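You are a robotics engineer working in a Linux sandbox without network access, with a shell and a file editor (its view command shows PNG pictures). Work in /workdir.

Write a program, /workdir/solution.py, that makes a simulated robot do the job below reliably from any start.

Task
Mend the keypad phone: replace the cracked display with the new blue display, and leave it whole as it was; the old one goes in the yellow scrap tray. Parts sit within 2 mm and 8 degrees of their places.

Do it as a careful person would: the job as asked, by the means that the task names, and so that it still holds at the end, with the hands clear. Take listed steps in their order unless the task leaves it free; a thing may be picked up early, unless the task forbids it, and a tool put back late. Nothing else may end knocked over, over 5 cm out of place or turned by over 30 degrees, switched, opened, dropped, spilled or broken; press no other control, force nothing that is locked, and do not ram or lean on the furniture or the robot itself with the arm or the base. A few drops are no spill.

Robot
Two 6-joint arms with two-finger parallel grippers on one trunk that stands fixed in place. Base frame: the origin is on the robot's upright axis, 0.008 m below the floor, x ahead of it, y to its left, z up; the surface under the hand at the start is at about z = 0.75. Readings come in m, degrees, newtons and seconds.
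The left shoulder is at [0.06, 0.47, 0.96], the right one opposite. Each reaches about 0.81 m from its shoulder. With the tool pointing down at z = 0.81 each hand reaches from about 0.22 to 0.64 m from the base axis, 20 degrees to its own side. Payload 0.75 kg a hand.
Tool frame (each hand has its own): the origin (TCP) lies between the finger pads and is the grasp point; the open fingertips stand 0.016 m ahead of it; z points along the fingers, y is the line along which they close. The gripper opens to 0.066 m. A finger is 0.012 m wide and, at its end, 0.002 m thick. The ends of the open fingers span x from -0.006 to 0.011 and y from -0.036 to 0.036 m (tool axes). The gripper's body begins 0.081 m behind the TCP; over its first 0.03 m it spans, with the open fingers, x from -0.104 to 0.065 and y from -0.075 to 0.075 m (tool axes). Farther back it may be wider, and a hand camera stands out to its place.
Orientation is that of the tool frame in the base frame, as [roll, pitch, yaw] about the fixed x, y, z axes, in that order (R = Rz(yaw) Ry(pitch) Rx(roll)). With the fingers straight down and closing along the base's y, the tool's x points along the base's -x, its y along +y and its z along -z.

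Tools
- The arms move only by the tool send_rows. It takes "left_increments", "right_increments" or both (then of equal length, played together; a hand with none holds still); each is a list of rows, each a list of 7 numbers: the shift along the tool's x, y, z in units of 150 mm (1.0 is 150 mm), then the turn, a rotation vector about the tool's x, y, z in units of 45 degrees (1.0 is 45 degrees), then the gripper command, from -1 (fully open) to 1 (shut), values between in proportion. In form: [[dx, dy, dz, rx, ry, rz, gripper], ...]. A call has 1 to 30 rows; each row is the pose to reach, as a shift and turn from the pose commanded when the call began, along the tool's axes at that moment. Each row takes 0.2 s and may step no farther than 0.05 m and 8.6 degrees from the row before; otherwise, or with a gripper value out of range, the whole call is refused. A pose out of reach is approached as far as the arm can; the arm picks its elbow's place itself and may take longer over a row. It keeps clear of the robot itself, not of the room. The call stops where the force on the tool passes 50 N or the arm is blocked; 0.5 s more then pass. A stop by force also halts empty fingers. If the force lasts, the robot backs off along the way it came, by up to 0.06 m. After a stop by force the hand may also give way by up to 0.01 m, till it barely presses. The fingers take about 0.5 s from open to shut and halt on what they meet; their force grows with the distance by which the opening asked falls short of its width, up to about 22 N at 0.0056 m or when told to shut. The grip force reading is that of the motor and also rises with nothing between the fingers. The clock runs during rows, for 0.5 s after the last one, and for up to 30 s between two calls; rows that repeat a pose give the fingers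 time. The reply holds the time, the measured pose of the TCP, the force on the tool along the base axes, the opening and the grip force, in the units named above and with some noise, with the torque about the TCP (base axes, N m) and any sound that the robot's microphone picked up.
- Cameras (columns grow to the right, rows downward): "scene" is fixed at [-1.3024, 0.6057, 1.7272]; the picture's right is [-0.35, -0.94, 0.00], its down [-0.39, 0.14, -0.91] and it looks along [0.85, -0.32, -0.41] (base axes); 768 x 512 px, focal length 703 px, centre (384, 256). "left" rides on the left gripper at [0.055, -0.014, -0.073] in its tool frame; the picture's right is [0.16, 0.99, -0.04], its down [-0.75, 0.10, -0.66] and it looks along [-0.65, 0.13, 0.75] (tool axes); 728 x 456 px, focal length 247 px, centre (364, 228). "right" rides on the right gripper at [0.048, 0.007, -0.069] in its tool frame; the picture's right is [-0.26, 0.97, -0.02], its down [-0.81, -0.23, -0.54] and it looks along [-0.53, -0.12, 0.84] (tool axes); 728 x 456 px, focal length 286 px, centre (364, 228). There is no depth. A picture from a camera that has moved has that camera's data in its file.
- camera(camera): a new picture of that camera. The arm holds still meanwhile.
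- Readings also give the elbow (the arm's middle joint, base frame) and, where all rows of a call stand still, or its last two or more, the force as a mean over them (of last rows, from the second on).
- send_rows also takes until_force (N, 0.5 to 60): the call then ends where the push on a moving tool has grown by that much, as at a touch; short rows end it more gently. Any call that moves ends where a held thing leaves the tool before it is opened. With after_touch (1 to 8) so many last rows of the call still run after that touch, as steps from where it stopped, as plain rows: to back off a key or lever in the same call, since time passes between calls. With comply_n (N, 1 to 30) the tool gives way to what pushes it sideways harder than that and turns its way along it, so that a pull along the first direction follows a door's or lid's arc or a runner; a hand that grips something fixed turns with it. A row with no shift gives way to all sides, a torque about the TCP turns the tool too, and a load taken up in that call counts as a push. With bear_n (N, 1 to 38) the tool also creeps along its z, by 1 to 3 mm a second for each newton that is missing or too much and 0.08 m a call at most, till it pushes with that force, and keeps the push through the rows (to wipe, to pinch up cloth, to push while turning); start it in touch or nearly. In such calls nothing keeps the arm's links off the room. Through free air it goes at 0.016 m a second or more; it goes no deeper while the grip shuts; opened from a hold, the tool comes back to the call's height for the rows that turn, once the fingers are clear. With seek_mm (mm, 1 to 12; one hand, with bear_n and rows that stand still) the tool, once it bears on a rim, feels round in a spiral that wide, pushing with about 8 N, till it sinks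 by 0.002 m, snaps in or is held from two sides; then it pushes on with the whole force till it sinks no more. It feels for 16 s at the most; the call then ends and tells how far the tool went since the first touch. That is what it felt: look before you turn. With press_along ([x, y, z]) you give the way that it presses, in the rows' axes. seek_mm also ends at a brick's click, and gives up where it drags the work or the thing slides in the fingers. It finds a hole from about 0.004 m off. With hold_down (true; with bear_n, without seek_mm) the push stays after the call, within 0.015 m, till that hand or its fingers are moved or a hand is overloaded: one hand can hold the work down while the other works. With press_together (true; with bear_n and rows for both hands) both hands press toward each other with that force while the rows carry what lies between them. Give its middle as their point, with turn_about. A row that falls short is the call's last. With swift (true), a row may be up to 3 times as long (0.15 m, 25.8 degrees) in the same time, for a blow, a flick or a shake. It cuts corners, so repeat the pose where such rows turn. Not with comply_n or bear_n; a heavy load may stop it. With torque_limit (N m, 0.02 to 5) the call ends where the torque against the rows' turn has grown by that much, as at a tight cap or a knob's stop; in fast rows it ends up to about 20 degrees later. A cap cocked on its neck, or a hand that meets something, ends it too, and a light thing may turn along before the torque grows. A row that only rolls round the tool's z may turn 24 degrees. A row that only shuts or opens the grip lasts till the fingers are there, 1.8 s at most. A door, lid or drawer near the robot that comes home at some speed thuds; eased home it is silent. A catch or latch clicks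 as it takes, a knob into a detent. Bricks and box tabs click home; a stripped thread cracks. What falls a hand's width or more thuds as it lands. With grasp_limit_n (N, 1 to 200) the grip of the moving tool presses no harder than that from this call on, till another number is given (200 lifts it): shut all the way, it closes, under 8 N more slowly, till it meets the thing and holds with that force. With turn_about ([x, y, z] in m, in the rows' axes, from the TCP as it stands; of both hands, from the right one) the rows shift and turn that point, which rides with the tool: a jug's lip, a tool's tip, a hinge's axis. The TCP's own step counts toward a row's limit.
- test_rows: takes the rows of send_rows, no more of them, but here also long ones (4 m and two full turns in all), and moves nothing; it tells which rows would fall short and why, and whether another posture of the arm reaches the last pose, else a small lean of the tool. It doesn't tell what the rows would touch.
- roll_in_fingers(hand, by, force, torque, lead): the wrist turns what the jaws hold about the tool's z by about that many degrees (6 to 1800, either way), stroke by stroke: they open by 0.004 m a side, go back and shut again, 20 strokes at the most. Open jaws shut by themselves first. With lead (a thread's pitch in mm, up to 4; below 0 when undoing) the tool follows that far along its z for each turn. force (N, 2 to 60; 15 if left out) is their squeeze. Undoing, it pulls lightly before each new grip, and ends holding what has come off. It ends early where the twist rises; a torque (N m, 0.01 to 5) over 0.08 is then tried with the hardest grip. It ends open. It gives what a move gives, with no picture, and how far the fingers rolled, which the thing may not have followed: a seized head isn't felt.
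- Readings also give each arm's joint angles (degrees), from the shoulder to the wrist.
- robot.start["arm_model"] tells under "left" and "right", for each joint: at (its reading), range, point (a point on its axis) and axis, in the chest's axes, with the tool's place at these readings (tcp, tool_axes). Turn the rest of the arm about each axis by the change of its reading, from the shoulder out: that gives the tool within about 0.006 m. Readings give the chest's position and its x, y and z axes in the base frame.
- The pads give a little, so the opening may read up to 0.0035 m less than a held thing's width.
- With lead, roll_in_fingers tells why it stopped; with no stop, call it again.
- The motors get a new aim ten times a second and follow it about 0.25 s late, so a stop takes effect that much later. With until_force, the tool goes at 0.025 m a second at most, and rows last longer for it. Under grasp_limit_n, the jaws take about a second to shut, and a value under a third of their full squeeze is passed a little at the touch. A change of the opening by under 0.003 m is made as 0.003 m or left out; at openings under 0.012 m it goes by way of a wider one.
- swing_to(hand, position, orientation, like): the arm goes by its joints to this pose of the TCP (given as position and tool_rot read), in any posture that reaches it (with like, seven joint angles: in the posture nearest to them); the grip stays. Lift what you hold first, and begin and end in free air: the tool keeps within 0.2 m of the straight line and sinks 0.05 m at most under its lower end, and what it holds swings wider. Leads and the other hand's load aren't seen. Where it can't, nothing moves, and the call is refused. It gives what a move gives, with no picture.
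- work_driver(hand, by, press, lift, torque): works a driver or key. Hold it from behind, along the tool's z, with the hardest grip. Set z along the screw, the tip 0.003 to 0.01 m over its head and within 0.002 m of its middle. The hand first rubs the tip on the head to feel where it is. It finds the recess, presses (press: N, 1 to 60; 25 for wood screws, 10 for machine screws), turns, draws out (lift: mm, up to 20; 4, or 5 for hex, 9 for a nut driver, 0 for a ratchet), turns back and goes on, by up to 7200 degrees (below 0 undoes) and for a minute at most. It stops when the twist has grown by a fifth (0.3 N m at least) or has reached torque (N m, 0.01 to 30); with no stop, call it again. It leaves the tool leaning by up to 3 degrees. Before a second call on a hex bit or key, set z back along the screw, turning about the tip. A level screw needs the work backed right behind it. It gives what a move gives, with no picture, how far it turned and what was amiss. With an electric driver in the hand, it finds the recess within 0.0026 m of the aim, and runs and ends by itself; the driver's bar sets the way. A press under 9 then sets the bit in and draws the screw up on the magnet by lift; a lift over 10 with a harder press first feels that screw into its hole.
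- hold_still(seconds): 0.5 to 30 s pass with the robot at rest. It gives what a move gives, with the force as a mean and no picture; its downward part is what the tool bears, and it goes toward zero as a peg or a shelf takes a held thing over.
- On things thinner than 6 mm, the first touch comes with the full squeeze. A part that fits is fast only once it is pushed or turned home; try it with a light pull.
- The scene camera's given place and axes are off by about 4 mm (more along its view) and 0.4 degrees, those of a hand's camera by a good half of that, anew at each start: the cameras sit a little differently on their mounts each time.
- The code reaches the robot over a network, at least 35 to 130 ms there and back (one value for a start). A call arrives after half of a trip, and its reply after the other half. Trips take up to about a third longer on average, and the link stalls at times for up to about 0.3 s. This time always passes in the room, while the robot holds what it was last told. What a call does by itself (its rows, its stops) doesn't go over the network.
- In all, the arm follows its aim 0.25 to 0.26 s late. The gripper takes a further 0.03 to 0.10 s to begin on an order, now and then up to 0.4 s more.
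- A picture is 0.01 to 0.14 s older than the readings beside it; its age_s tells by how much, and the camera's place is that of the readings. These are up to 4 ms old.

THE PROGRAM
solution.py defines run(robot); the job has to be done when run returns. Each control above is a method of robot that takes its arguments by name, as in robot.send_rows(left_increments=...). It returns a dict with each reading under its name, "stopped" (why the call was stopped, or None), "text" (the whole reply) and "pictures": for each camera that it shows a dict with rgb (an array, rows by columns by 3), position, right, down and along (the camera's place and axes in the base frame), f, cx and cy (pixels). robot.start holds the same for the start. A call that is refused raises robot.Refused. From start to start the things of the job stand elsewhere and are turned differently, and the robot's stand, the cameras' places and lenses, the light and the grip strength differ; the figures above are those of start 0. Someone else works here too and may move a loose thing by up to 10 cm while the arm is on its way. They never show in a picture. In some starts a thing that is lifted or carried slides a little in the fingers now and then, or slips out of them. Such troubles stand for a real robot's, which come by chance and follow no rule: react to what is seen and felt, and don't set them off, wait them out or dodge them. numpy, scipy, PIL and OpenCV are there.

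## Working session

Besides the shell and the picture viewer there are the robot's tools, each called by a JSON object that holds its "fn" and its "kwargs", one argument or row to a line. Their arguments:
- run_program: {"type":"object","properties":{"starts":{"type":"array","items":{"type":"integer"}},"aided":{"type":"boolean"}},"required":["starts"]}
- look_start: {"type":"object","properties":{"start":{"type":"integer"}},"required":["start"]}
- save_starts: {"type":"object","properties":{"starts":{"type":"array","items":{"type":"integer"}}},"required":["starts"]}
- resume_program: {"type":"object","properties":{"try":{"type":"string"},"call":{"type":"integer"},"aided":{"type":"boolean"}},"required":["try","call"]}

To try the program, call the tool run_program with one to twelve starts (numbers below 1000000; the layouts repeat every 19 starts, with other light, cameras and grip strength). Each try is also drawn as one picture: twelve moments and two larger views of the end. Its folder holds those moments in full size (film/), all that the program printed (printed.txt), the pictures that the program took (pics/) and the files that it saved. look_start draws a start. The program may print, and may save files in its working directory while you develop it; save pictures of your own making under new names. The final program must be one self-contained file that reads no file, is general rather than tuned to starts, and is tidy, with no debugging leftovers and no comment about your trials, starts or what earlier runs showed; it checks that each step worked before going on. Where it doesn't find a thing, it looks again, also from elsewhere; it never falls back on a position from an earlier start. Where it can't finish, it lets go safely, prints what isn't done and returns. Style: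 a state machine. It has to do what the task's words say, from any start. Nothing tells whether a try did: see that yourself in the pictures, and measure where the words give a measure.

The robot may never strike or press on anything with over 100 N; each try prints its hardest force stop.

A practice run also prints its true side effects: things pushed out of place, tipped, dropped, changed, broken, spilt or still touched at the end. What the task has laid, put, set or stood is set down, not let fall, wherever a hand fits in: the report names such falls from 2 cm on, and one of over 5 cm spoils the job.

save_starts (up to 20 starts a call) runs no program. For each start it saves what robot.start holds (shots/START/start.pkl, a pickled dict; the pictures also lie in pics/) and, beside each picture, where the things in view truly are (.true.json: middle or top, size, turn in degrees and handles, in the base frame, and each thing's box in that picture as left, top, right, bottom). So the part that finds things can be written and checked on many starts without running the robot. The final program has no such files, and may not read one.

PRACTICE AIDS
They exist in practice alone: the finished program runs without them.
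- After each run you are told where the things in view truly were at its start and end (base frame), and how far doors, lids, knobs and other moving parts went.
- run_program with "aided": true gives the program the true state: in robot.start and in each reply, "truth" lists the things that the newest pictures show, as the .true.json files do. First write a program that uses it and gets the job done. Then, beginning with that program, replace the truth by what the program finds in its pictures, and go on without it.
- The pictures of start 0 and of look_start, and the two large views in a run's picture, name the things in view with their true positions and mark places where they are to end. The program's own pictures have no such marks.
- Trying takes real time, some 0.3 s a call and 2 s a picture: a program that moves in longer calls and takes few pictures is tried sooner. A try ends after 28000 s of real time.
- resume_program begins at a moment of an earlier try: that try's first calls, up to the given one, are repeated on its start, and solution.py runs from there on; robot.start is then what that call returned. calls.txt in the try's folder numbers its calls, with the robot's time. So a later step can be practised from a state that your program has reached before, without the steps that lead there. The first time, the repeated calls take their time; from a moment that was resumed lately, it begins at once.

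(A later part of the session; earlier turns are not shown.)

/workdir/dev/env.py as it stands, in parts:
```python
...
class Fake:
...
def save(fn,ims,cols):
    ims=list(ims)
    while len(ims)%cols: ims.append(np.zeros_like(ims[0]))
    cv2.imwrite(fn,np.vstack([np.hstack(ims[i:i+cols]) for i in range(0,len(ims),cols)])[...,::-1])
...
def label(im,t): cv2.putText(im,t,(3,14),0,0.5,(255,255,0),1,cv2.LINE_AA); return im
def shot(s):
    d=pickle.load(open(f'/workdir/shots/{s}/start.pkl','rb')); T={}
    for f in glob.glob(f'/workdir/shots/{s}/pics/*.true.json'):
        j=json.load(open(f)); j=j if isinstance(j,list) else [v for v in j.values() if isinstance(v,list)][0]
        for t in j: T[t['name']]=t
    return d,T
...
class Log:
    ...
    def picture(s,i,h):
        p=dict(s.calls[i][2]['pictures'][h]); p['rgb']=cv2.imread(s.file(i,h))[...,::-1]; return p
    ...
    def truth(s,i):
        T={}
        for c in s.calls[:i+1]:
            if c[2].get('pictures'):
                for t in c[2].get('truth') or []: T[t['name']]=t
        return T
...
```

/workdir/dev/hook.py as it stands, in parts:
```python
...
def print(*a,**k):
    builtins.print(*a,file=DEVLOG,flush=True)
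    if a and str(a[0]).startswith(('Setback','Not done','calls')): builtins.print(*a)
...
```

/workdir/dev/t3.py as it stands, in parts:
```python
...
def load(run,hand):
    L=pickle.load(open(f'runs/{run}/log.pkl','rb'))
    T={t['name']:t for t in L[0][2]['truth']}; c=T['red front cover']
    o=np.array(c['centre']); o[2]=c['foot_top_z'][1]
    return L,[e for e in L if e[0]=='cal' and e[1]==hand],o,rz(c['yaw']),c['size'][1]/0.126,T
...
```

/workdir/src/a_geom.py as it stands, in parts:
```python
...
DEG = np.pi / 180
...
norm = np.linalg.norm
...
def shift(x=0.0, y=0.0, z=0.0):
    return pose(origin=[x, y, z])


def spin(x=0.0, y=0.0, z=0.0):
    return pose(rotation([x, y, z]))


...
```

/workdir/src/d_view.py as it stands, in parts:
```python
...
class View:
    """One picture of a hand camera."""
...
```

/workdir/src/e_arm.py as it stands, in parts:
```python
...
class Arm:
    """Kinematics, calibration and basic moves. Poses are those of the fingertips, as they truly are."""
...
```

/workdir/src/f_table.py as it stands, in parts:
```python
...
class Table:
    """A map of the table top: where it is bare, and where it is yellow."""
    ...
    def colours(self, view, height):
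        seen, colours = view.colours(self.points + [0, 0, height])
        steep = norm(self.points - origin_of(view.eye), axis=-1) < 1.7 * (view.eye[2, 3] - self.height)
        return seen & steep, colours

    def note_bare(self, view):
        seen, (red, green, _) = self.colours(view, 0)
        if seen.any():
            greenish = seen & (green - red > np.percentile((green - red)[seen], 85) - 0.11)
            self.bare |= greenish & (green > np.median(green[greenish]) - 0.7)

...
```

```bash
cd /workdir && cat src/a_geom.py src/b_shapes.py src/c_things.py src/d_view.py
```

```text
import copy
import enum
import itertools
import re

import cv2
import numpy as np
from scipy.spatial.transform import Rotation

MM = 0.001
DEG = np.pi / 180


class Setback(Exception):
    """A step did not work out, but may be tried again."""


# ---------------------------------------------------------------- geometry
# Poses are 4 x 4 matrices; most helpers also take whole stacks of them.

inv = np.linalg.inv
norm = np.linalg.norm


def pose(axes=np.eye(3), origin=np.zeros(3)):
    axes, origin = np.asarray(axes, float), np.asarray(origin, float)
    out = np.zeros(np.broadcast_shapes(axes.shape[:-2], origin.shape[:-1]) + (4, 4))
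    out[..., :3, :3], out[..., :3, 3], out[..., 3, 3] = axes, origin, 1
    return out


def rotation(vector):
    vector = np.asarray(vector, float)
    return Rotation.from_rotvec(vector.reshape(-1, 3)).as_matrix().reshape(vector.shape + (3,))


def square_axes(rows):
    return Rotation.from_matrix(np.array(rows, float).T).as_matrix()


def shift(x=0.0, y=0.0, z=0.0):
    return pose(origin=[x, y, z])


def spin(x=0.0, y=0.0, z=0.0):
    return pose(rotation([x, y, z]))


def origin_of(frame):
    return frame[..., :3, 3]


def yaw_of(frame):
    return np.arctan2(frame[1, 0], frame[0, 0])


def tilt_of(frame):
    return np.arccos(np.clip(frame[2, 2], -1, 1))


def levelled(frame):
    return shift(*origin_of(frame)) @ spin(z=yaw_of(frame))


def carried(frame, points):
    return points @ np.swapaxes(frame[..., :3, :3], -1, -2) + frame[..., None, :3, 3]


def nudged(frame, step):
    """The frame shifted by step[:3] and turned about its own origin by step[3:]."""
    return pose(rotation(step[..., 3:]) @ frame[..., :3, :3], origin_of(frame) + step[..., :3])


def gap(start, goal):
    """The step that nudges start onto goal."""
    turn = Rotation.from_matrix(goal[:3, :3] @ start[:3, :3].T).as_rotvec()
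    return np.concatenate([origin_of(goal) - origin_of(start), turn])


def wrapped(angle):
    return (angle + np.pi) % (2 * np.pi) - np.pi


def robust_fit(misses, values, spread, width, rounds):
    """Values that bring misses(values), in pixels, near zero.

    Misses far beyond width are ignored; each value is expected within its spread of zero.
    """
    for _ in range(rounds):
        miss = misses(values)
        slope = np.stack([(misses(values + 1e-3 * d) - miss) * 1e3 for d in np.diag(spread)])
        weighted = slope * 4 / (1 + (miss / width) ** 2) ** 2
        values = values - spread * np.linalg.solve(weighted @ slope.T + np.eye(len(values)),
                                                   weighted @ miss + values / spread)
    return values


# ---------------------------------------------------------------- what the things look like
# Proportions in nominal mm; the true size is measured anew each time. A thing's frame lies
# in the middle of its top, with x toward the earpiece and z up.

# Weights on log(red, green, blue) that rise from a mark's surroundings to the mark.
RED = (1.3, -1.3, 0.0)
GREEN = (-1.6, 1.6, 0.0)
BLUE = (-1.3, 0.0, 1.3)
GOLD = (1.3, 0.0, -1.3)
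PALE = (2.4, -1.2, 0.0)
WHITE = (1.6, -1.8, 1.4)
DARK = (-0.8, -0.8, -0.8)
BLACK = (1.0, -2.5, 0.0)


class Outline:
    """A rounded rectangle. With a wall it is a solid (> 0) or a hole (< 0) that deep."""

    def __init__(self, x, y, z, length, width, radius, hue, wall=0.0):
        angles = (np.arange(4)[:, None] + np.linspace(0, 1, 7)).ravel() * np.pi / 2
        outward = np.stack([np.cos(angles), np.sin(angles), 0 * angles], 1)
        corners = np.repeat([(1, 1, 0), (-1, 1, 0), (-1, -1, 0), (1, -1, 0)], 7, axis=0)
        ring = corners * [length / 2 - radius, width / 2 - radius, 0] + radius * outward + [x, y, z]
        closed = np.hstack([ring, outward])[np.r_[:len(ring), 0]]
        way = np.r_[0, np.cumsum(norm(np.diff(closed[:, :3], axis=0), axis=1))]
        count = 2 * int(np.sqrt(length + width) * 2.2)
        stops = (np.arange(count) + 0.5) * way[-1] / count
        samples = np.stack([np.interp(stops, way, column) for column in closed.T], 1)
        self.points, self.outward = samples[:, :3] * MM, samples[:, 3:]
        self.ring, self.hue, self.wall = ring * MM, hue, wall * MM


def disc(x, y, z, radius, hue):
    return Outline(x, y, z, 2 * radius, 2 * radius, radius, hue)


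def less(hue):
    return tuple(-weight for weight in hue)


class Shape:
    """Points along edges that show in a picture."""

    def __init__(self, points, along, hues, walls):
        self.points, self.along, self.hues, self.walls = points, along, hues, walls

    @classmethod
    def of(cls, outlines):
        counts = [len(o.points) for o in outlines]
        return cls(np.vstack([o.points for o in outlines]),
                   np.cross([0, 0, 1], np.vstack([o.outward for o in outlines])),
                   np.repeat([o.hue for o in outlines], counts, axis=0),
                   np.repeat([o.wall for o in outlines], counts))

    def fields(self):
        return self.points, self.along, self.hues, self.walls

    def __add__(self, other):
        return Shape(*map(np.concatenate, zip(self.fields(), other.fields())))

    def __getitem__(self, chosen):
        return Shape(*(field[chosen] for field in self.fields()))

    def scaled(self, scale):
        return Shape(self.points * scale, self.along, self.hues, self.walls * scale[2])

    def moved(self, frame):
        return Shape(carried(frame, self.points), self.along @ frame[:3, :3].T, self.hues, self.walls)

    def seen_from(self, eye):
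        """The edge points: at the foot of each wall that faces the eye, else at its top."""
        facing = np.sum((eye[..., None, :] - self.points) * np.cross(self.along, [0, 0, 1]), -1)
        return self.points - ((facing * self.walls > 0) * np.abs(self.walls))[..., None] * [0, 0, 1]


PLATE = Shape.of([Outline(0, 0, -11.3, 169.7, 105.2, 6.4, BLACK, 8.5)])
HOLDER = PLATE[np.abs(PLATE.points[:, 1]) > 36 * MM] + Shape.of(
    [disc(x, y, -9.7, 3.8, PALE) for x in (-75.7, 75.7) for y in (-43.4, 43.4)])
CLOSED_CASE = Shape.of([Outline(0, 0, 10, 126, 51.6, 8.8, RED, 11),
                        Outline(25.7, 0, 9.3, 38.2, 35.6, 2.9, less(RED), -0.8),
                        Outline(-32.4, 0, 9.3, 44.7, 38.6, 2.1, less(RED), -0.8)])
KEYPAD_POCKET = Shape.of([Outline(-33.7, 0, 0, 50, 43.4, 0.5, GREEN, -2)] + [
    disc(x, y, -1.6, 2.5, RED) for x in (-15.6, -25.6, -34.2, -42.8, -51.4) for y in (-13.1, 0, 13.1)])
GLASS = np.stack(np.mgrid[-9:16, -12:13, :1], -1)[:, :, 0] * MM
HOLDER_SIZE = np.array([170, 105, 10]) * MM
TABLE_LEVEL = -21.5 * MM


class Part:
    """A loose part of the phone.

    key gives the hue, middle and breadth of a patch on it; seat is the part's place along and above the body's top;
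    the fingertips go depth below its top, and it begins to engage rim above its seat.
    """

    def __init__(self, name, scale, outlines, key, size, seat, depth, rim, clicks=False, grasp_at=0):
        self.name, self.clicks, self.shape = name, clicks, Shape.of(outlines).scaled(scale)
        unit = scale * MM
        self.key, self.size = (key[0], key[1] * unit, key[2] * MM), size * unit
        self.depth, self.rim, self.grasp_at = depth * unit[2], rim * unit[2], grasp_at * unit[0]
        self.seat = shift(seat[0] * unit[0], 0, seat[1] * unit[2])
        self.seated = self.shape.moved(self.seat)
        self.frame = None
        self.shape.tag = name  #DEV

    def grasp(self, quarters, lean):
        """The hand in the part's frame, turned by so many quarters and leaning about the line of the pinch."""
        between = shift(self.grasp_at, 0, 4.9 * MM * abs(np.sin(lean)) - self.depth)
        return between @ spin(z=quarters * np.pi / 2) @ spin(y=-lean) @ DOWN

    def corners(self, frame):
        return carried(frame, self.size * list(itertools.product((-0.5, 0.5), (-0.5, 0.5), (-1, 0))))


def make_parts(scale):
    cover = Part("front cover", scale,
                 [Outline(0, 0, 0, 126, 51.65, 9.2, RED, 10),
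                  Outline(25.4, 0, 0.5, 38.4, 35.05, 2.4, less(RED), -1.6),
                  Outline(-32.7, 0, 0.5, 46.1, 40.15, 2.3, less(RED), -1.6)],
                 key=(RED, (-2, 0, 0), 20), size=(126, 52, 10), seat=(-0.5, 10),
                 depth=5.5, rim=3, clicks=True, grasp_at=10)
    keypad = Part("keypad", scale,
                  [Outline(15.5, 13.1, 0, 7.9, 10.1, 2.6, GREEN), Outline(15.5, -13.1, 0, 7.9, 10.1, 2.6, RED),
                   Outline(-11.5, 0, 0, 5.3, 3.7, 1.5, DARK), Outline(-20, 0, 0, 5.3, 3.7, 1.8, DARK)],
                  key=(RED, (15.5, -13.1, 0), 8), size=(54, 42, 11), seat=(-31, 9.45), depth=7.7, rim=2)
    clamp = Part("display clamp", scale,
                 [Outline(0, 0, 0, 50.2, 44.2, 1.7, PALE), Outline(2.6, 0, 0, 38.5, 35.3, 0.5, less(PALE), -0.4),
                  Outline(29.4, 0, 1.2, 4, 13, 1.9, GOLD)],
                 key=(GOLD, (29.4, 0, 1.2), 4), size=(66, 44, 6), seat=(22.9, 5.8), depth=4, rim=4.4, clicks=True)
    strip = Outline(-20.6, 0, 0, 4.8, 30.1, 0.3, GOLD)
    display = dict(size=(46, 38, 6), seat=(22.8, 4.4), depth=3, rim=2)
    old = Part("cracked display", scale,
               [strip, Outline(2.4, 0, 0, 38.1, 35.1, 0.3, less(PALE)), Outline(0, 0, 0, 46.2, 38, 0.5, WHITE)],
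               key=(GOLD, (-20.6, 0, 0), 5), **display)
    new = Part("new display", scale, [strip, Outline(2.4, 0, 0, 38.1, 35.1, 0.3, BLUE)],
               key=(BLUE, (2.4, 0, 0), 35), **display)
    return cover, keypad, clamp, old, new


# ---------------------------------------------------------------- pictures

class Sighting:
    """Where a shape was fitted, the share of it in view, and the share of that which matched."""

    def __init__(self, frame, in_view, matched):
        self.frame, self.in_view, self.matched = frame, in_view, matched

    def __bool__(self):
        return bool(self.in_view > 0.4 and self.matched > 0.55)


class View:
    """One picture of a hand camera."""

    def __init__(self, arm, picture):
        self.arm, self.opening = arm, arm.opening
        self.joints = arm.solve(camera_frame(picture) @ inv(arm.mount), arm.joints)
        self.rgb = cv2.GaussianBlur(np.asarray(picture["rgb"], np.float32), (0, 0), 0.6)
        self.log = np.log(self.rgb + 12)
        self.focal = picture["f"]
        self.centre = np.array([picture["cx"], picture["cy"]]) - 0.5
        self.refresh()

    def refresh(self):
        """Take over the arm's present calibration, and mask the fingers."""
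        self.hand = self.arm.hand_at(self.joints)
        self.eye = self.hand @ self.arm.eye_in_hand()
        self.clear = np.zeros(self.rgb.shape[:2], np.float32)
        self.clear[4:-4, 4:-4] = 1
        for side in (1, -1):
            self.mask(carried(self.hand, finger_corners(self.opening, side, 75 * MM)))

    def mask(self, points):
        hull = cv2.convexHull(np.clip(self.project(points), -3000, 3000).astype(np.int32))
        cv2.fillConvexPoly(self.clear, hull, 0)
        cv2.polylines(self.clear, [hull], True, 0, 7)

    def project(self, points, eye=None):
        local = carried(inv(self.eye if eye is None else eye), points)
        return self.centre + self.focal * local[..., :2] / np.maximum(local[..., 2:], MM)

    def cast(self, pixels, height):
        """Where the rays through these pixels meet a level plane."""
        rays = np.c_[(pixels - self.centre) / self.focal, np.ones(len(pixels))] @ self.eye[:3, :3].T
        return origin_of(self.eye) + rays * (height - self.eye[2, 3]) / np.minimum(rays[:, 2:], -1e-3)

    @staticmethod
    def sample(image, pixels):
        flat = pixels.reshape(-1, 2).astype(np.float32)
        sheet = np.resize(flat, (len(flat) // 1024 + 1, 1024, 2))
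        values = cv2.remap(image, sheet, None, cv2.INTER_LINEAR, borderMode=cv2.BORDER_REPLICATE)
        return values.reshape((-1,) + image.shape[2:])[:len(flat)].reshape(pixels.shape[:-1] + image.shape[2:])

    def colours(self, points):
        """Which of the points are in view, and the logarithms of their red, green and blue."""
        pixels = self.project(points)
        return self.sample(self.clear, pixels) > 0.99, np.moveaxis(self.sample(self.log, pixels), -1, 0)

    def glass(self, frame):
        """How streaky and how blue a display's glass looks."""
        seen, (red, _, blue) = self.colours(carried(frame, GLASS))
        if not seen.any():
            return 0.0, 0.0
        streaks = cv2.morphologyEx(cv2.blur(red, (2, 2)), cv2.MORPH_TOPHAT, np.ones((7, 7), np.uint8))
        return np.percentile(streaks[seen], 90), np.median((blue - red)[seen])

    def trace(self, shape, frame):
        """The shape's edge points, their pixels, and the outward direction at each."""
        eye = inv(frame) @ self.eye
        points = shape.seen_from(origin_of(eye))
        pixels = self.project(points, eye)
        along = self.project(points + shape.along * MM, eye) - pixels
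        outward = along[..., ::-1] * [-1, 1] / (norm(along, axis=-1, keepdims=True) + 1e-9)
        return points, pixels, outward

    def likeness(self, shape, frames, slack):
        """For each frame, the mean contrast across the shape's edges, slack pixels to each side."""
        _, pixels, outward = self.trace(shape, frames)
        step = self.sample(self.log, pixels - slack * outward) - self.sample(self.log, pixels + slack * outward)
        contrast = np.clip(np.sum(step * shape.hues, -1), -0.3, 1)
        return np.where(self.sample(self.clear, pixels) > 0.5, contrast, 0.15).mean(-1)

    def edges(self, shape, frame, slack):
        """The true edges within slack pixels of the shape's, and how many of these are in view."""
        points, pixels, outward = self.trace(shape, frame)
        way = np.arange(-2 * slack - 6, 2 * slack + 7) / 2
        line = pixels[:, None] + way[:, None] * outward[:, None]
        beside = outward[:, None, ::-1] * [-1, 1]
        colour = sum(self.sample(self.rgb, line + k * beside) for k in (-1, 0, 1)) / 3
        level = np.sum(np.log(colour + 12) * shape.hues[:, None], -1)
        step = (level[:, 3:-9] - level[:, 9:-3]) * (1 - 0.5 * (way[6:-6] / slack) ** 2)
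        best = step.argmax(1) + 6
        near = colour[np.arange(len(best))[:, None], best[:, None] + np.arange(-5, 6)]
        change = np.sum((near[:, 2:] - near[:, :-2]) * (near[:, 8:9] - near[:, 2:3]), -1)
        change = np.maximum(change - 0.4 * change[:, 2:-2].max(1, keepdims=True), 0) + 1e-9
        offset = way[best] + change @ np.arange(-2, 2.5, 0.5) / change.sum(1)
        visible = self.sample(self.clear, pixels) > 0.99
        sharp = visible & (step.max(1) > 0.22)
        return Edges(self, points[sharp], (pixels + offset[:, None] * outward)[sharp], outward[sharp]), visible.sum()

    def fit(self, shape, guess, spread, slacks=(8, 5, 3, 2, 2)):
        """Fit a shape near a guess; spread holds the expected errors: across, in height, in tilt, in yaw."""
        spread = np.array(spread)[[0, 0, 1, 2, 2, 3]]
        step = np.zeros(6)
        for slack in slacks:
            edges, visible = self.edges(shape, nudged(guess, step), slack)
            step = robust_fit(lambda s: edges.misses(inv(nudged(guess, s)) @ self.eye),
                              step, spread, slack ** 1.3 / 3, 3)
        frame = nudged(guess, step)
        hits = np.sum(np.abs(edges.misses(inv(frame) @ self.eye)) < 1)
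        return Sighting(frame, visible / len(shape.points), hits / max(visible, 1))

    def search(self, shape, key, heights, near, radius, spread):
        """Look for a level shape. key gives the hue, middle and breadth of a patch on it."""
        hue, anchor, breadth = key
        span = int(1.8 * breadth * self.focal / max(self.eye[2, 3] - max(heights), 0.06)) + 4
        response = cv2.morphologyEx(cv2.blur(self.log @ np.float32(hue), (3, 3)), cv2.MORPH_TOPHAT,
                                    np.ones((span, span), np.uint8)) * self.clear
        pixels = np.argwhere(response > 0.15)[np.argsort(-response[response > 0.15]), ::-1]
        turns = rotation(np.arange(0, 360, 5)[:, None] * [0, 0, DEG])
        order = np.argsort(np.arange(len(shape.points)) * 0.618034 % 1)
        leads = []
        for height in heights:
            spots = self.cast(pixels, height)
            spots = spots[norm(spots[:, :2] - near[:2], axis=1) < radius]
            if not len(spots):
                continue
            cells = np.round(spots[:, :2] / (3 * MM)) @ [1, 1000]
            spots = spots[np.sort(np.unique(cells, return_index=True)[1])[:1500]]
            frames = pose(turns, spots[:, None] - turns @ anchor).reshape(-1, 4, 4)
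            for count, kept in ((10, 3000), (40, 200), (len(order), 1)):
                distance = norm(origin_of(frames) - origin_of(self.eye), axis=1)
                slack = np.maximum(2 * MM * self.focal / distance, 1.8)[:, None, None]
                score = self.likeness(shape[order[:count]], frames, slack)
                frames = frames[np.argsort(-score)[:kept]]
            leads.append((score.max(), frames[0]))
        leads.sort(key=lambda lead: -lead[0])
        found = [self.fit(shape, frame, spread, (5, 4, 3, 2, 2)) for _, frame in leads[:3]]
        return max(found, key=lambda s: (bool(s), s.matched * s.in_view ** 0.3), default=None)


class Edges:
    """Points of a shape, with the edges that were found for them in a view."""

    def __init__(self, view, points, pixels, outward):
        self.view, self.points, self.pixels, self.outward = view, points, pixels, outward

    def misses(self, eye, scale=1.0):
        return np.sum((self.view.project(self.points * scale, eye) - self.pixels) * self.outward, -1)


def camera_frame(picture):
    return pose(square_axes([picture["right"], picture["down"], picture["along"]]), picture["position"])


def finger_corners(opening, side, length):
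    """A finger's far, inner edge from above down to the tip, and its near, outer edge back up."""
    far, near, outer = np.array([(-4.9, -0.13, 0), (4.9, -0.13, 0), (4.9, 2.0, 0)]) * MM
    corners = np.array([far + np.multiply((-0.35, 0.095, -1), length), far, near,
                        outer, outer + np.multiply((0.205, 0.43, -1), length)])
    return (corners + [0, opening / 2, 0]) * [1, side, 1]


def finger_shape(opening):
    points, along = [], []
    for side in (1, -1):
        corners = finger_corners(opening, side, 20 * MM)
        for first in (0, 1, 3):
            edge = corners[first + 1] - corners[first]
            points += [corners[first] + share * edge for share in np.linspace(0.15, 0.85, 10)]
            along += [-side * edge / norm(edge)] * 10
    return Shape(np.array(points), np.array(along), np.tile(DARK, (60, 1)), np.zeros(60))
```

```bash
cd /workdir && cat dev/hook.py dev/build.sh dev/show.sh dev/ed.py dev/x0.py dev/x6.py dev/env.py dev/resume.py
```

```text
# ======== DEV ONLY ========
import pickle, traceback, time
np.set_printoptions(precision=2, suppress=True, linewidth=200)
import builtins
DEVLOG=open('dev.txt','w')
def print(*a,**k):
    builtins.print(*a,file=DEVLOG,flush=True)
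    if a and str(a[0]).startswith(('Setback','Not done','calls')): builtins.print(*a)
class Rec:
    def __init__(s,r): s.r=r; s.start=r.start; s.Refused=r.Refused; s.calls=[('start',{},s.slim(r.start))]; s.T={}; s.fits=[]; s.note(r.start); s.t0=time.time()
    def slim(s,rep): return {k:({c:{a:b for a,b in p.items() if a!='rgb'} for c,p in v.items()} if k=='pictures' else v) for k,v in rep.items()}
    def note(s,rep):
        if rep.get('pictures'):
            for t in rep.get('truth') or []: s.T[t['name']]=t
    def __getattr__(s,n):
        def f(**kw):
            rep=getattr(s.r,n)(**kw); s.calls.append((n,kw,s.slim(rep))); s.note(rep)
            if rep.get('heard') or rep.get('stopped'): print('      #%d'%(len(s.calls)-1),'heard',rep.get('heard'),'stopped',rep.get('stopped'),[s.calls[-2][2].get(k[:-11]+'_contact_force') for k in kw if 'incr' in k])
            return rep
        return f
def fmt(g): return '['+' '.join(f'{x:.1f}' for x in g[:3]/MM)+' | '+' '.join(f'{x:.1f}' for x in g[3:]/DEG)+']'
def truths(*names):
    for n,t in REC.T.items():
        if any(k in n for k in names): print('      truth',n,t['centre'],t['yaw'],t['tilt'],t['foot_top_z'])
def dbg(t,a,h): print('        .',len(REC.calls)-1,t,'%.1f'%(h/MM),fmt(gap(a.goal,a.hand)),a.force)
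def dbg_fit(t,g,s): print('    #%d'%(len(REC.calls)-1),t,fmt(gap(np.eye(4),inv(g)@s.frame)),'view %.2f match %.2f'%(s.in_view,s.matched)); [f for f in REC.fits if f['frame'] is s.frame][-1]['use']=t
def enc(J,v):
    if isinstance(v,Arm): return ('@arm',v.name)
    if isinstance(v,Part): return ('@part',J.parts.index(v))
    if isinstance(v,enum.Enum): return ('@enum',type(v).__name__,v.name)
    if isinstance(v,Table): return ('@table',v.height,np.packbits(v.bare),v.yellow.astype(np.int8))
    if isinstance(v,(list,tuple)): return type(v)(enc(J,x) for x in v)
    return v
def snapshot(J,s):
    return dict(state=s.name,job={k:enc(J,v) for k,v in vars(J).items() if k not in('robot','closed')},parts=[{k:v for k,v in vars(p).items() if k in('frame','tries')} for p in J.parts],
        arms={a.name:{k:copy.deepcopy(v) for k,v in vars(a).items() if k!='robot'} for a in J.arms})
def restore(blob):
    import zlib,base64
    start,call,S=pickle.loads(zlib.decompress(base64.b64decode(blob))); REC.start=start; REC.calls=[('start',{},start)]+[('skipped',{},{})]*call
    J=Job(REC); J.set_scale(S['job']['scale']); arms={a.name:a for a in J.arms}; parts=J.parts
    def dec(v):
        if isinstance(v,tuple) and v and isinstance(v[0],str):
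            if v[0]=='@arm': return arms[v[1]]
            if v[0]=='@part': return parts[v[1]]
            if v[0]=='@enum': return globals()[v[1]][v[2]]
            if v[0]=='@table': t=Table(v[1]); t.bare=np.unpackbits(v[2])[:t.bare.size].reshape(t.bare.shape)>0; t.yellow=v[3]*1.0; return t
        return type(v)(dec(x) for x in v) if isinstance(v,(list,tuple)) else v
    vars(J).update({k:dec(v) for k,v in S['job'].items()})
    for p,d in zip(parts,S['parts']): vars(p).update(d)
    for n,d in S['arms'].items(): vars(arms[n]).update(d)
    for a in J.arms: a.sounds=J.sounds
    J.resumed=State[S['state']]
    return J,State[S['state']]
def dbg_state(J,s):
    print('#%d'%(len(REC.calls)-1),s.name,J.todo[0][0].name if J.todo else ''); REC.extra.setdefault('snaps',{}).setdefault(len(REC.calls)-1,snapshot(J,s))
    if STOP and STOP(J,s): raise KeyboardInterrupt
STOP=None
def dbg_map(J):
    REC.extra.setdefault('maps',[]).append((J.table.bare.copy(),J.table.yellow.astype(np.int8)))
    if J.tray is not None: print('    tray',origin_of(J.tray)/MM,round(yaw_of(J.tray)/DEG))
_vi=View.__init__; _vf=View.fit
def vi(s,arm,p):
    global LASTVIEW
    _vi(s,arm,p); s.call=len(REC.calls)-1; LASTVIEW=s
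def vf(s,shape,guess,spread,*a):
    r=_vf(s,shape,guess,spread,*a); REC.fits.append(dict(call=s.call,arm=s.arm.name,cal=s.arm.calibration,base=s.arm.base,opening=s.opening,joints=s.joints,shape=[np.float32(f) for f in shape.fields()],guess=guess,spread=spread,frame=r.frame,in_view=r.in_view,matched=r.matched,tag=getattr(shape,'tag',''))); return r
View.__init__=vi; View.fit=vf
def run(robot):
    global REC
    REC=Rec(robot); REC.extra={}
    try: main(REC)
    except KeyboardInterrupt: pass
    except Exception: traceback.print_exc(file=__import__('sys').stdout)
    print('calls',len(REC.calls),'pictures',sum(c[0]=='camera' for c in REC.calls),'real s',round(time.time()-REC.t0))
    pickle.dump(dict(calls=REC.calls,fits=REC.fits,**REC.extra),open('log.pkl','wb'))
#!/bin/bash
# build.sh            -> final solution.py (lines marked #DEV dropped); build.sh x0 -> dev build with dev/hook.py + dev/x0.py
cd /workdir
if [ -z "$1" ]; then cat src/[a-z]_*.py | grep -v '#DEV' > solution.py; else cat src/[a-z]_*.py dev/hook.py dev/$1.py > solution.py; fi
python -m py_compile solution.py && wc -l solution.py
#!/bin/bash
grep -v '^        \.\|NEXT\|PLAN\| take \|cost\|LIFT\| body \[.*view' /workdir/runs/$1/dev.txt | cut -c1-${2:-130}
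def sub(p,a,b,n=1):
    p='/workdir/'+{'job':'src/g_job.py','arm':'src/e_arm.py','view':'src/d_view.py','things':'src/c_things.py','table':'src/f_table.py','geom':'src/a_geom.py','shapes':'src/b_shapes.py','hook':'dev/hook.py'}.get(p,p)
    s=open(p).read(); assert a in s,(p,a); open(p,'w').write(s.replace(a,b) if n==0 else s.replace(a,b,n))
def main(robot):
    Job(robot).run()
_g=Job.grip
def g(J):
    s=_g(J); return State.BRACE if s is State.PULL else s
Job.grip=g
def main(robot): Job(robot).run()
import glob, pickle, json, time, sys, numpy as np, cv2
np.set_printoptions(precision=3, suppress=True, linewidth=200)
for _f in sorted(glob.glob('/workdir/src/[a-y]_*.py')): exec(compile(open(_f).read(),_f,'exec'))
class Fake:
    class Refused(Exception): pass
    def __init__(s,start): s.start=start
def save(fn,ims,cols):
    ims=list(ims)
    while len(ims)%cols: ims.append(np.zeros_like(ims[0]))
    cv2.imwrite(fn,np.vstack([np.hstack(ims[i:i+cols]) for i in range(0,len(ims),cols)])[...,::-1])
def draw(v,items,size=500,margin=25,mask=True):
    """items: (shape, frame); crop around them, rotated 180"""
    P=[v.trace(s,f)[1] for s,f in items]; A=np.clip(np.vstack(P),0,[727,455]) if P else np.array([[150,0],[600,450]])
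    c=(A.min(0)+A.max(0))/2; h=(A.max(0)-A.min(0)).max()/2+margin; k=size/2/h
    M=np.array([[-k,0,size/2+k*c[0]],[0,-k,size/2+k*c[1]]])
    im=255*(v.rgb/255)**0.75
    if mask: im[...,2]+=(1-v.clear)*50
    im=cv2.warpAffine(np.clip(im,0,255).astype(np.uint8),M,(size,size),flags=cv2.INTER_CUBIC)
    for p,col in zip(P,[(0,255,255),(255,0,255),(255,255,0),(0,0,255)]*3):
        for q in p@M[:,:2].T+M[:,2]:
            if abs(q).max()<3000: cv2.circle(im,(int(q[0]*16),int(q[1]*16)),14,col,-1,cv2.LINE_AA,4)
    return im
def label(im,t): cv2.putText(im,t,(3,14),0,0.5,(255,255,0),1,cv2.LINE_AA); return im
def shot(s):
    d=pickle.load(open(f'/workdir/shots/{s}/start.pkl','rb')); T={}
    for f in glob.glob(f'/workdir/shots/{s}/pics/*.true.json'):
        j=json.load(open(f)); j=j if isinstance(j,list) else [v for v in j.values() if isinstance(v,list)][0]
        for t in j: T[t['name']]=t
    return d,T
def fmt(g): return ' '.join(f'{x:6.2f}' for x in np.r_[g[:3]/MM,g[3:]/DEG])
class Log:
    def __init__(s,run):
        s.dir=glob.glob(f'/workdir/runs/{run}')[0]; s.d=pickle.load(open(s.dir+'/log.pkl','rb')); s.calls=s.d['calls']; s.fits=s.d['fits']; s.start=s.calls[0][2]
        s.cams=[i for i,c in enumerate(s.calls) if c[0]=='camera']
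    def file(s,i,h):
        fs=sorted([f for f in glob.glob(s.dir+'/pics/*.png') if '/000_' not in f],key=lambda f:int(f.split('/')[-1].split('_')[0]))
        return fs[s.cams.index(i)] if i else f'{s.dir}/pics/000_{h}.png'
    def picture(s,i,h):
        p=dict(s.calls[i][2]['pictures'][h]); p['rgb']=cv2.imread(s.file(i,h))[...,::-1]; return p
    def view(s,i,h=None,cal=True):
        h=h or s.calls[i][1]['camera']; a=Arm(Fake(s.start),h,[]); a.read([c[2] for c in s.calls[:i+1] if h+'_position' in c[2]][-1])
        f=[f for f in s.fits if f['arm']==h]
        if cal and f: a.calibration=f[-1]['cal']; a.base=f[-1]['base']
        return View(a,s.picture(i,h))
    def fitview(s,f):
        v=s.view(f['call'],f['arm']); v.arm.calibration=f['cal']; v.arm.base=f['base']; v.refresh(); return v,Shape(*[np.float64(x) for x in f['shape']])
    def truth(s,i):
        T={}
        for c in s.calls[:i+1]:
            if c[2].get('pictures'):
                for t in c[2].get('truth') or []: T[t['name']]=t
        return T
def joints_log(L,h):
    a=Arm(Fake(L.start),h,[]); T=a.forward(a.joints); aim=a.joints; out=[]
    for i,(n,kw,rep) in enumerate(L.calls):
        if n!='send_rows' or h+'_increments' not in kw: continue
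        r=np.array(kw[h+'_increments'][-1]); T=T@pose(rotation(r[3:6]*45*DEG),r[:3]*0.15); q0=a.joints; a.read(rep); aim=a.solve(T,a.joints)
        out.append((i,a.joints/DEG,(a.joints-q0)/DEG,(aim-a.joints)/DEG,a.force,len(kw[h+'_increments'])))
    return out
# resume.py RUN CALL [xN] : dev build that restores the Job at that call; dev/xN.py may define exp(J,state)
import sys,pickle,zlib,base64,os
d=pickle.load(open(f'/workdir/runs/{sys.argv[1]}/log.pkl','rb')); c=int(sys.argv[2])
blob=base64.b64encode(zlib.compress(pickle.dumps((d['calls'][0][2],c,d['snaps'][c])))).decode()
body=open(f'/workdir/dev/{sys.argv[3]}.py').read() if len(sys.argv)>3 else 'def exp(J,s): J.run()\n'
open('/workdir/dev/xr.py','w').write(body+f'BLOB={blob!r}\ndef main(robot): exp(*restore(BLOB))\n'); os.system('/workdir/dev/build.sh xr')
```

```bash
cd /workdir && cat dev/t34.py dev/t34b.py dev/t24.py dev/fv.py; ls runs | tail -30; ls shots | wc -l
```

```text
from env import *
for s in map(int,sys.argv[1:]):
    d,T=shot(s); t=T['red front cover']; arms=[Arm(Fake(d),h,[]) for h in('left','right')]
    top=shift(*t['centre'][:2],t['foot_top_z'][1])@spin(z=(t['yaw']+90)*DEG); arms.sort(key=lambda a:norm(a.shoulder-origin_of(top))); other,self=arms
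    k=max(t['size'])/0.126
    lean=min(range(-24,25,4),key=lambda l:other.strain(top@shift(0.01,0,-0.005)@spin(y=-l*DEG)@DOWN)+(l/10)**2)
    other.joints=other.joints_for(top@shift(0.01,0,-0.005)@spin(y=-lean*DEG)@DOWN); other.opening=0.052*k
    self.joints=self.joints_for(shift(0.30, 0.75 * self.shoulder[1], 1.04) @ DOWN)
    point=origin_of(top@shift(-0.044*k))
    angles = list(itertools.product(range(-120, 121, 10), range(-65, -24, 5), range(-40, 41, 10)))
    ends = pose(Rotation.from_euler("ZYZ", angles, degrees=True).as_matrix(), point) @ DOWN
    stops = np.array([(0, 130, 30), (0, 85, 25), (0, 40, 22), (0, 0, 20), (0, 0, 0)]) * MM
    ways = pose(origin=stops * [1, np.sign(self.shoulder[1]), 1]) @ ends[:, None]
    (mine, radii), (theirs, their_radii) = gripper_balls(0.008), gripper_balls(other.opening)
    mine, theirs = carried(ways, mine), carried(other.hand, theirs)
    R=(np.array([(norm(mine[..., None, :] - theirs, axis=-1) - their_radii).min(-1),
                    np.maximum(mine[..., 0] - TRUNK_FRONT, mine[..., 2] - TRUNK_TOP),
                    mine[..., 2] - point[2] + 10 * MM]) - radii).min((2, 3))
    room = np.minimum(R.min(0), self.spare_reach(ends) - 15 * MM)
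    n=0; print(s,origin_of(top),t['yaw'],lean)
    for index in np.argsort(-room)[:np.sum(room > -0.02)]:
        joints = self.joints_for(ends[index])
        free = np.abs(joints - self.limits.mean(1)) < np.diff(self.limits)[:, 0] / 2 - 2 * DEG
        if free.all() and abs(joints[3]) < 150*DEG and joints[4] > 18 * DEG:
            print('    brace', angles[index], R[:,index]/MM, '%.0f'%(self.spare_reach(ends[index])/MM), joints / DEG); n+=1
            if n==2: break
from env import *
for s in map(int,sys.argv[1:]):
    d,T=shot(s); t=T['red front cover']; arms=[Arm(Fake(d),h,[]) for h in('left','right')]
    top=shift(*t['centre'][:2],t['foot_top_z'][1])@spin(z=(t['yaw']+90)*DEG); arms.sort(key=lambda a:norm(a.shoulder-origin_of(top))); other,self=arms
    k=max(t['size'])/0.126
    lean=min(range(-24,25,4),key=lambda l:other.strain(top@shift(0.01,0,-0.005)@spin(y=-l*DEG)@DOWN)+(l/10)**2)
    other.joints=other.joints_for(top@shift(0.01,0,-0.005)@spin(y=-lean*DEG)@DOWN); other.opening=0.052*k
    self.joints=self.joints_for(shift(0.30, 0.75 * self.shoulder[1], 1.04) @ DOWN)
    point=origin_of(top@shift(-0.044*k))
    angles = list(itertools.product(range(-120, 121, 10), range(-65, -24, 5), range(-40, 41, 10)))
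    ends = pose(Rotation.from_euler("ZYZ", angles, degrees=True).as_matrix(), point) @ DOWN
    stops = np.array([(0, 130, 30), (0, 85, 25), (0, 40, 22), (0, 0, 20), (0, 0, 0)]) * MM
    ways = pose(origin=stops * [1, np.sign(self.shoulder[1]), 1]) @ ends[:, None]
    (mine, radii), (theirs, their_radii) = gripper_balls(0.008), gripper_balls(other.opening)
    mine, theirs = carried(ways, mine), carried(other.hand, theirs)
    R=(np.array([(norm(mine[..., None, :] - theirs, axis=-1) - their_radii).min(-1),
                    np.maximum(mine[..., 0] - TRUNK_FRONT, mine[..., 2] - TRUNK_TOP),
                    mine[..., 2] - point[2] + 10 * MM]) - radii).min((2, 3))
    room = np.minimum(R.min(0), self.spare_reach(ends) - 15 * MM)
    n=0; print(s,origin_of(top),t['yaw'],lean)
    for index in np.argsort(-room)[:np.sum(room > -0.02)]:
        joints = self.joints_for(ends[index])
        free = np.abs(joints - self.limits.mean(1)) < np.diff(self.limits)[:, 0] / 2 - 2 * DEG
        if joints[1]<71*DEG:
            print('    brace', angles[index], R[:,index]/MM, '%.0f'%(self.spare_reach(ends[index])/MM), joints / DEG); n+=1
            if n==22: break
exec(open('/workdir/dev/env.py').read())
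ims=[]
def mapim(t,spots=None):
    im=np.zeros(t.bare.shape+(3,),np.uint8); im[t.bare]=(60,130,80); im[t.yellow>0]=(230,200,0)
    if spots is not None and len(spots):
        ij=np.round((origin_of(spots)[:,:2]-[0.18,-0.6])/CELL).astype(int); im[ij[:,0],ij[:,1]]=(160,255,200)
    return cv2.resize(im[::-1,::-1],None,fx=1.5,fy=1.5,interpolation=cv2.INTER_NEAREST)
if __name__=='__main__':
  for s in range(19):
    d,T=shot(s); tr=T['yellow scrap tray']; t=Table(tr['foot_top_z'][0]); t0=time.time()
    for h in ['left','right']:
        v=View(Arm(Fake(d),h),d['pictures'][h]); t.note_bare(v); t.note_yellow(v)
    f=t.tray(); sp=t.spots(np.array([0.08,0.08]),np.zeros_like(t.bare))
    print(s,tr['size'],None if f is None else (origin_of(f)[:2]-tr['centre'][:2],round((yaw_of(f)/DEG-tr['yaw']+90)%180-90)),round(time.time()-t0,2), T['spare part board']['size'])
    ims.append(label(mapim(t,sp),str(s)))
  save('/workdir/tmp/m0.png',ims,4)
  d,T=shot(0); v=View(Arm(Fake(d),'left'),d['pictures']['left']); p=d['pictures']['scene']; E=camera_frame(p)
  for px,z in [((322,171),1.05),((329,283),0.75)]:
    r=E[:3,:3]@[(px[0]-p['cx'])/p['f'],(px[1]-p['cy'])/p['f'],1]; print(z,E[:3,3]+r*(z-E[2,3])/r[2])
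# usage: fv.py RUN size cols call[:use] ...   draws the used fits
import sys; exec(open('/workdir/dev/env.py').read())
L=Log(sys.argv[1]); size=int(sys.argv[2]); cols=int(sys.argv[3]); ims=[]
for a in sys.argv[4:]:
    c=int(a.split(':')[0]); u=a.split(':')[1] if ':' in a else None
    fs=[f for f in L.fits if f['call']==c and f.get('use') and (u is None or f['use']==u)]
    if fs:
        v,_=L.fitview(fs[0]); items=[(L.fitview(f)[1],f['frame']) for f in fs]
    else: v=L.view(c); items=[]
    ims.append(label(draw(v,items,size),f"{c} "+' '.join(f"{f['use']} {f['matched']:.2f}" for f in fs)))
save('/workdir/tmp/m0.png',ims,cols)
018_start9
019_start3
020_start3
021_start3
022_start3
023_start3
024_start3
025_start3
026_start1
026_start11
026_start3
026_start6
029_start1
029_start11
029_start12
029_start14
029_start16
029_start36
030_start100
030_start101
030_start102
030_start103
030_start104
030_start105
030_start106
030_start3
031_start106
032_start106
033_start106
034_start101
59
```

```bash
cd /workdir && dev/show.sh 030_start102 | sed -n 1,90p
```

```text
#0 FIND_PHONE front cover
#2 CALIBRATE front cover
    left res 0.23 8 scale [88.12 88.12 79.43] phone [462.88 -89.26 719.13]
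    right res 0.24 8 scale [87.67 87.67 80.19] phone [461.22 -68.47 717.47]
#38 SURVEY front cover
    tray [ 312.42 -490.52  704.23] -78
      glass 0.00 -0.24 match 0.60 new display
      glass 0.04 1.06 match 0.95 new display
      glass 0.05 -0.05 match 0.59 new display
#50 GRIP front cover
    was [-0.0 0.1 -0.0 | -0.2 -0.1 -0.1]
    width 45.5 for 45.6 [-0.3 -0.0 -0.2 | -0.1 -0.1 0.2]
#62 PULL front cover
      #63 heard pop, pop stopped None [[-2.0, -2.8, 9.4]]
      #64 heard snap stopped None [[1.2, 1.3, -1.9]]
    #69 held [0.0 0.2 -0.8 | -0.0 0.3 0.1] view 0.93 match 0.93
    apart [1.5 1.4 4.5 | -0.5 0.1 0.1] height 5.0
      truth keypad phone body [0.472, -0.082, 0.712] -89.0 0 [0.708, 0.716]
#74 PARK front cover
    #77 held [-0.3 0.0 -0.1 | -0.1 -0.3 0.1] view 0.92 match 0.97
    touch [0.0 0.2 -0.4 | 0.3 -0.0 -0.1] [-1.3 -0.6 11.6]
#88 GRIP keypad
    was [0.7 -0.5 -0.8 | 0.0 0.0 -0.0]
    width 44.9 for 36.8 [-0.7 0.1 -2.2 | 0.4 -0.1 0.2]
Setback: the fingers didn't get hold of the keypad
#111 RECOVER keypad
#112 GRIP keypad
    was [0.5 -0.4 -0.6 | 0.0 0.0 -0.1]
    width 36.0 for 36.8 [-1.4 0.4 -1.1 | 0.1 0.3 0.2]
#139 PARK keypad
    #142 held [-0.0 0.5 0.0 | 0.3 -0.0 0.2] view 1.00 match 0.90
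    touch [1.1 0.4 1.4 | 0.2 -0.1 0.1] [-0.9 -1.2 13.8]
#152 GRIP display clamp
    was [-0.3 0.0 0.5 | 0.3 -0.1 0.1]
    width 38.3 for 38.6 [-0.3 0.1 -0.7 | 0.1 -0.0 0.2]
#174 PULL display clamp
      #180 heard pop stopped None [[4.7, 3.5, -10.2]]
    #181 held [0.3 0.1 -0.7 | 0.4 -0.2 -0.0] view 0.84 match 0.74
    apart [4.1 2.6 11.6 | 0.9 -1.1 -0.1] height 12.0
      truth keypad phone body [0.472, -0.082, 0.712] -89.0 0 [0.708, 0.716]
#181 PARK display clamp
    #184 held [0.2 0.0 -0.3 | -0.2 -0.2 -0.1] view 0.85 match 0.68
    touch [0.2 -0.6 -1.1 | 0.1 0.1 0.0] [-1.  -1.4  5.8]
#200 GRIP cracked display
    was [-0.1 0.3 0.3 | 0.2 0.2 0.0]
    width 32.7 for 33.3 [-1.2 -0.1 -1.7 | -0.0 0.1 -0.1]
#230 SCRAP cracked display
    #234 held [0.4 -0.1 -0.4 | -0.1 -0.4 -0.4] view 0.73 match 0.63
    tray [ 267.82 -454.05  704.23] 66
    #236 held [0.1 -0.0 -0.3 | 0.1 0.2 -0.1] view 0.73 match 0.89
    tray [ 266.15 -542.85  704.23] -52
    #238 held [0.1 -0.0 -0.1 | -0.1 -0.1 0.1] view 0.74 match 0.89
    tray [ 263.15 -522.4   704.23] -69
    #240 held [-0.3 0.2 0.6 | 0.2 0.6 -0.1] view 0.72 match 0.51
    tray [ 266.24 -499.88  704.23] 1
    touch [0.7 -0.5 -7.7 | -0.1 -0.2 -0.2] [-0.9  0.3  2.1]
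      #255 heard thud, thud stopped None [[-1.0, -0.4, 0.6]]
Setback: the cracked display is not where it was
#257 RECOVER cracked display
#258 GRIP cracked display
Setback: the cracked display is not where it was
#262 RECOVER cracked display
#263 SEARCH cracked display
    tray [ 375.88 -462.72  704.23] -8
      glass 0.03 1.07 match 0.66 cracked display
      glass 0.09 -0.14 match 0.63 cracked display
      glass 0.00 0.00 match 0.61 cracked display
      glass 0.02 -0.21 match 0.59 cracked display
#280 GRIP cracked display
Setback: the cracked display is not where it was
#283 RECOVER cracked display
#284 GRIP cracked display
      glass 0.03 1.12 match 0.58 cracked display
Setback: the cracked display is not where it was
#287 RECOVER cracked display
#288 SEARCH cracked display
    tray [ 331.82 -462.09  704.23] -3
      glass 0.02 -0.14 match 0.58 cracked display
      glass 0.15 -0.15 match 0.68 cracked display
#305 GRIP cracked display
      glass 0.02 1.15 match 0.67 cracked display
Setback: the cracked display is not where it was
#308 RECOVER cracked display
#309 GRIP cracked display
      glass 0.02 1.15 match 0.72 cracked display
Setback: the cracked display is not where it was
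#312 RECOVER cracked display
#313 SEARCH cracked display
    tray [ 323.74 -481.73  704.23] 21
      glass 0.07 1.06 match 0.59 cracked display
```

```bash
cd /workdir/dev && cat > t36.py <<'E'
from env import *
L=Log('030_start102')
T=L.truth(50); print(T['yellow scrap tray'])
cs=[c for c in L.cams if 38<c<=50]+[234,236]
print(cs)
ims=[label(cv2.resize(np.ascontiguousarray(L.picture(c,L.calls[c][1]['camera'])['rgb'][::-1,::-1]),None,fx=.66,fy=.66),str(c)) for c in cs]
save('/workdir/tmp/m0.png',ims,3)
E
python t36.py
```

```text
{'name': 'yellow scrap tray', 'centre': [0.488, 0.056, 0.71], 'size': [0.103, 0.08, 0.021], 'yaw': -100.0, 'tilt': 0, 'foot_top_z': [0.699, 0.721]}
[40, 42, 44, 46, 48, 50, 234, 236]
```

View /workdir/tmp/m0.png

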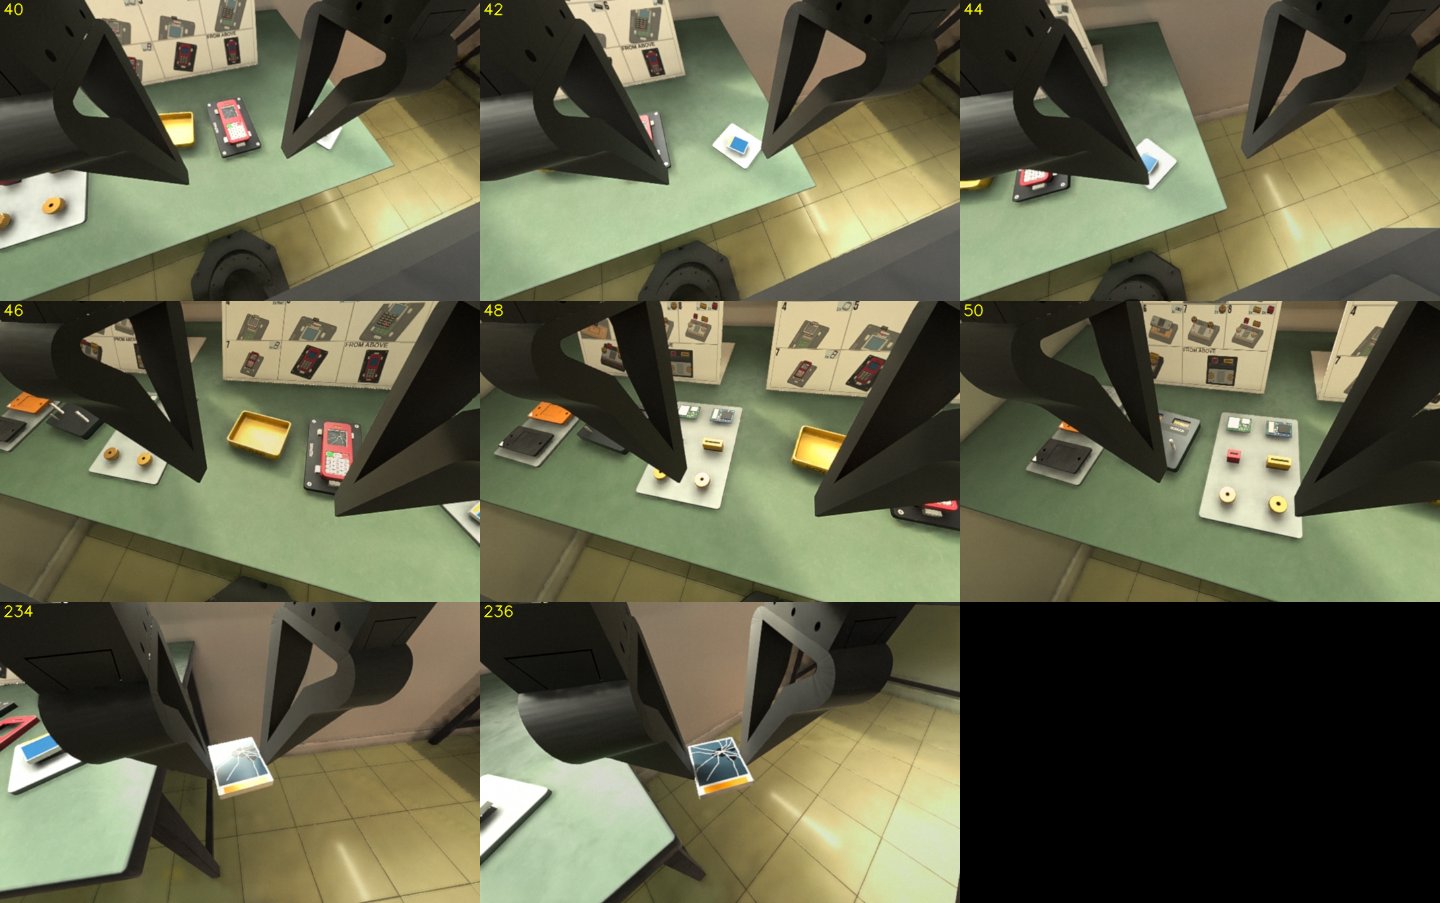

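```bash
cd /workdir/dev && cat > t37.py <<'E'
from env import *
for s in range(59):
    d,T=shot(s); tr=T['yellow scrap tray']; ph=T['keypad phone body']; out=[]
    F=shift(*tr['centre'][:2],tr['foot_top_z'][0]+0.01)@spin(z=tr['yaw']*DEG)
    g=np.stack(np.mgrid[-10:11,-10:11,:1],-1).reshape(-1,3)/10*np.array(tr['size'])*0.36
    for h in ['left','right']:
        v=View(Arm(Fake(d),h,[]),d['pictures'][h]); 
        j=json.load(open(f'/workdir/shots/{s}/pics/000_{h}.true.json')); j=j if isinstance(j,list) else [x for x in j.values() if isinstance(x,list)][0]
        b=[t for t in j if t['name']=='yellow scrap tray']
        if not b: continue
        bx=[v_ for k,v_ in b[0].items() if 'box' in k][0]; l,t,r,bt=map(int,bx); w=r-l; hh=bt-t
        c=v.log[t+hh//4:bt-hh//4,l+w//4:r-w//4]; m=v.clear[t+hh//4:bt-hh//4,l+w//4:r-w//4]>0
        if m.mean()<0.8: continue
        c=c[m]; y=np.minimum(c[:,0],c[:,1])-c[:,2]
        tb=Table(tr['foot_top_z'][0]); tb.note_bare(v); seen,(R,G,B)=tb.colours(v,0); k=tb.bare
        out.append('y %.2f %.2f rg %.2f %.2f | table y %.2f rg %.2f'%(*np.percentile(y,[10,50]),*np.percentile(c[:,0]-c[:,1],[10,90]),np.median((np.minimum(R,G)-B)[k]),np.median((R-G)[k])))
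    print(s,'d %.3f'%norm(np.subtract(tr['centre'],ph['centre'])),out[:1])
E
python t37.py 2>/dev/null
```

```text
0 d 0.197 ['y 0.76 0.90 rg 0.03 0.17 | table y 0.04 rg -0.17']
1 d 0.168 ['y 0.80 0.93 rg 0.27 0.29 | table y -0.00 rg -0.14']
2 d 0.159 ['y 0.61 0.68 rg 0.11 0.24 | table y 0.01 rg -0.08']
3 d 0.172 ['y 1.11 1.32 rg 0.00 0.25 | table y 0.17 rg -0.10']
```

```bash
cd /workdir/dev && python t37.py 2>&1 | tail -5; ls ../shots/4/pics; head -c 600 ../shots/4/pics/000_left.true.json
```

```text
Traceback (most recent call last):
  File "/workdir/dev/t37.py", line 11, in <module>
    bx=[v_ for k,v_ in b[0].items() if 'box' in k][0]; l,t,r,bt=map(int,bx); w=r-l; hh=bt-t
       ~~~~~~~~~~~~~~~~~~~~~~~~~~~~~~~~~~~~~~~~~~~^^^
IndexError: list index out of range
000_left.json
000_left.png
000_left.true.json
000_right.json
000_right.png
000_right.true.json
000_scene.json
000_scene.png
000_scene.true.json
{"time_s": 0.0, "things": [{"name": "new blue display", "centre": [0.508, 0.267, 0.766], "size": [0.037, 0.044, 0.006], "yaw": -78.0, "tilt": 0, "foot_top_z": [0.763, 0.769], "box": [275, 101, 314, 142]}, {"name": "white keypad", "centre": [0.441, 0.093, 0.773], "size": [0.04, 0.052, 0.01], "yaw": -87.0, "tilt": 0, "foot_top_z": [0.768, 0.778], "box": [66, 0, 134, 61]}, {"name": "keypad phone body", "centre": [0.471, 0.094, 0.765], "size": [0.05, 0.121, 0.009], "yaw": -87.0, "tilt": 0, "foot_top_z": [0.761, 0.77], "box": [95, 0, 173, 126]}, {"name": "steel display clamp", "centre": [0.495, 0.0
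```

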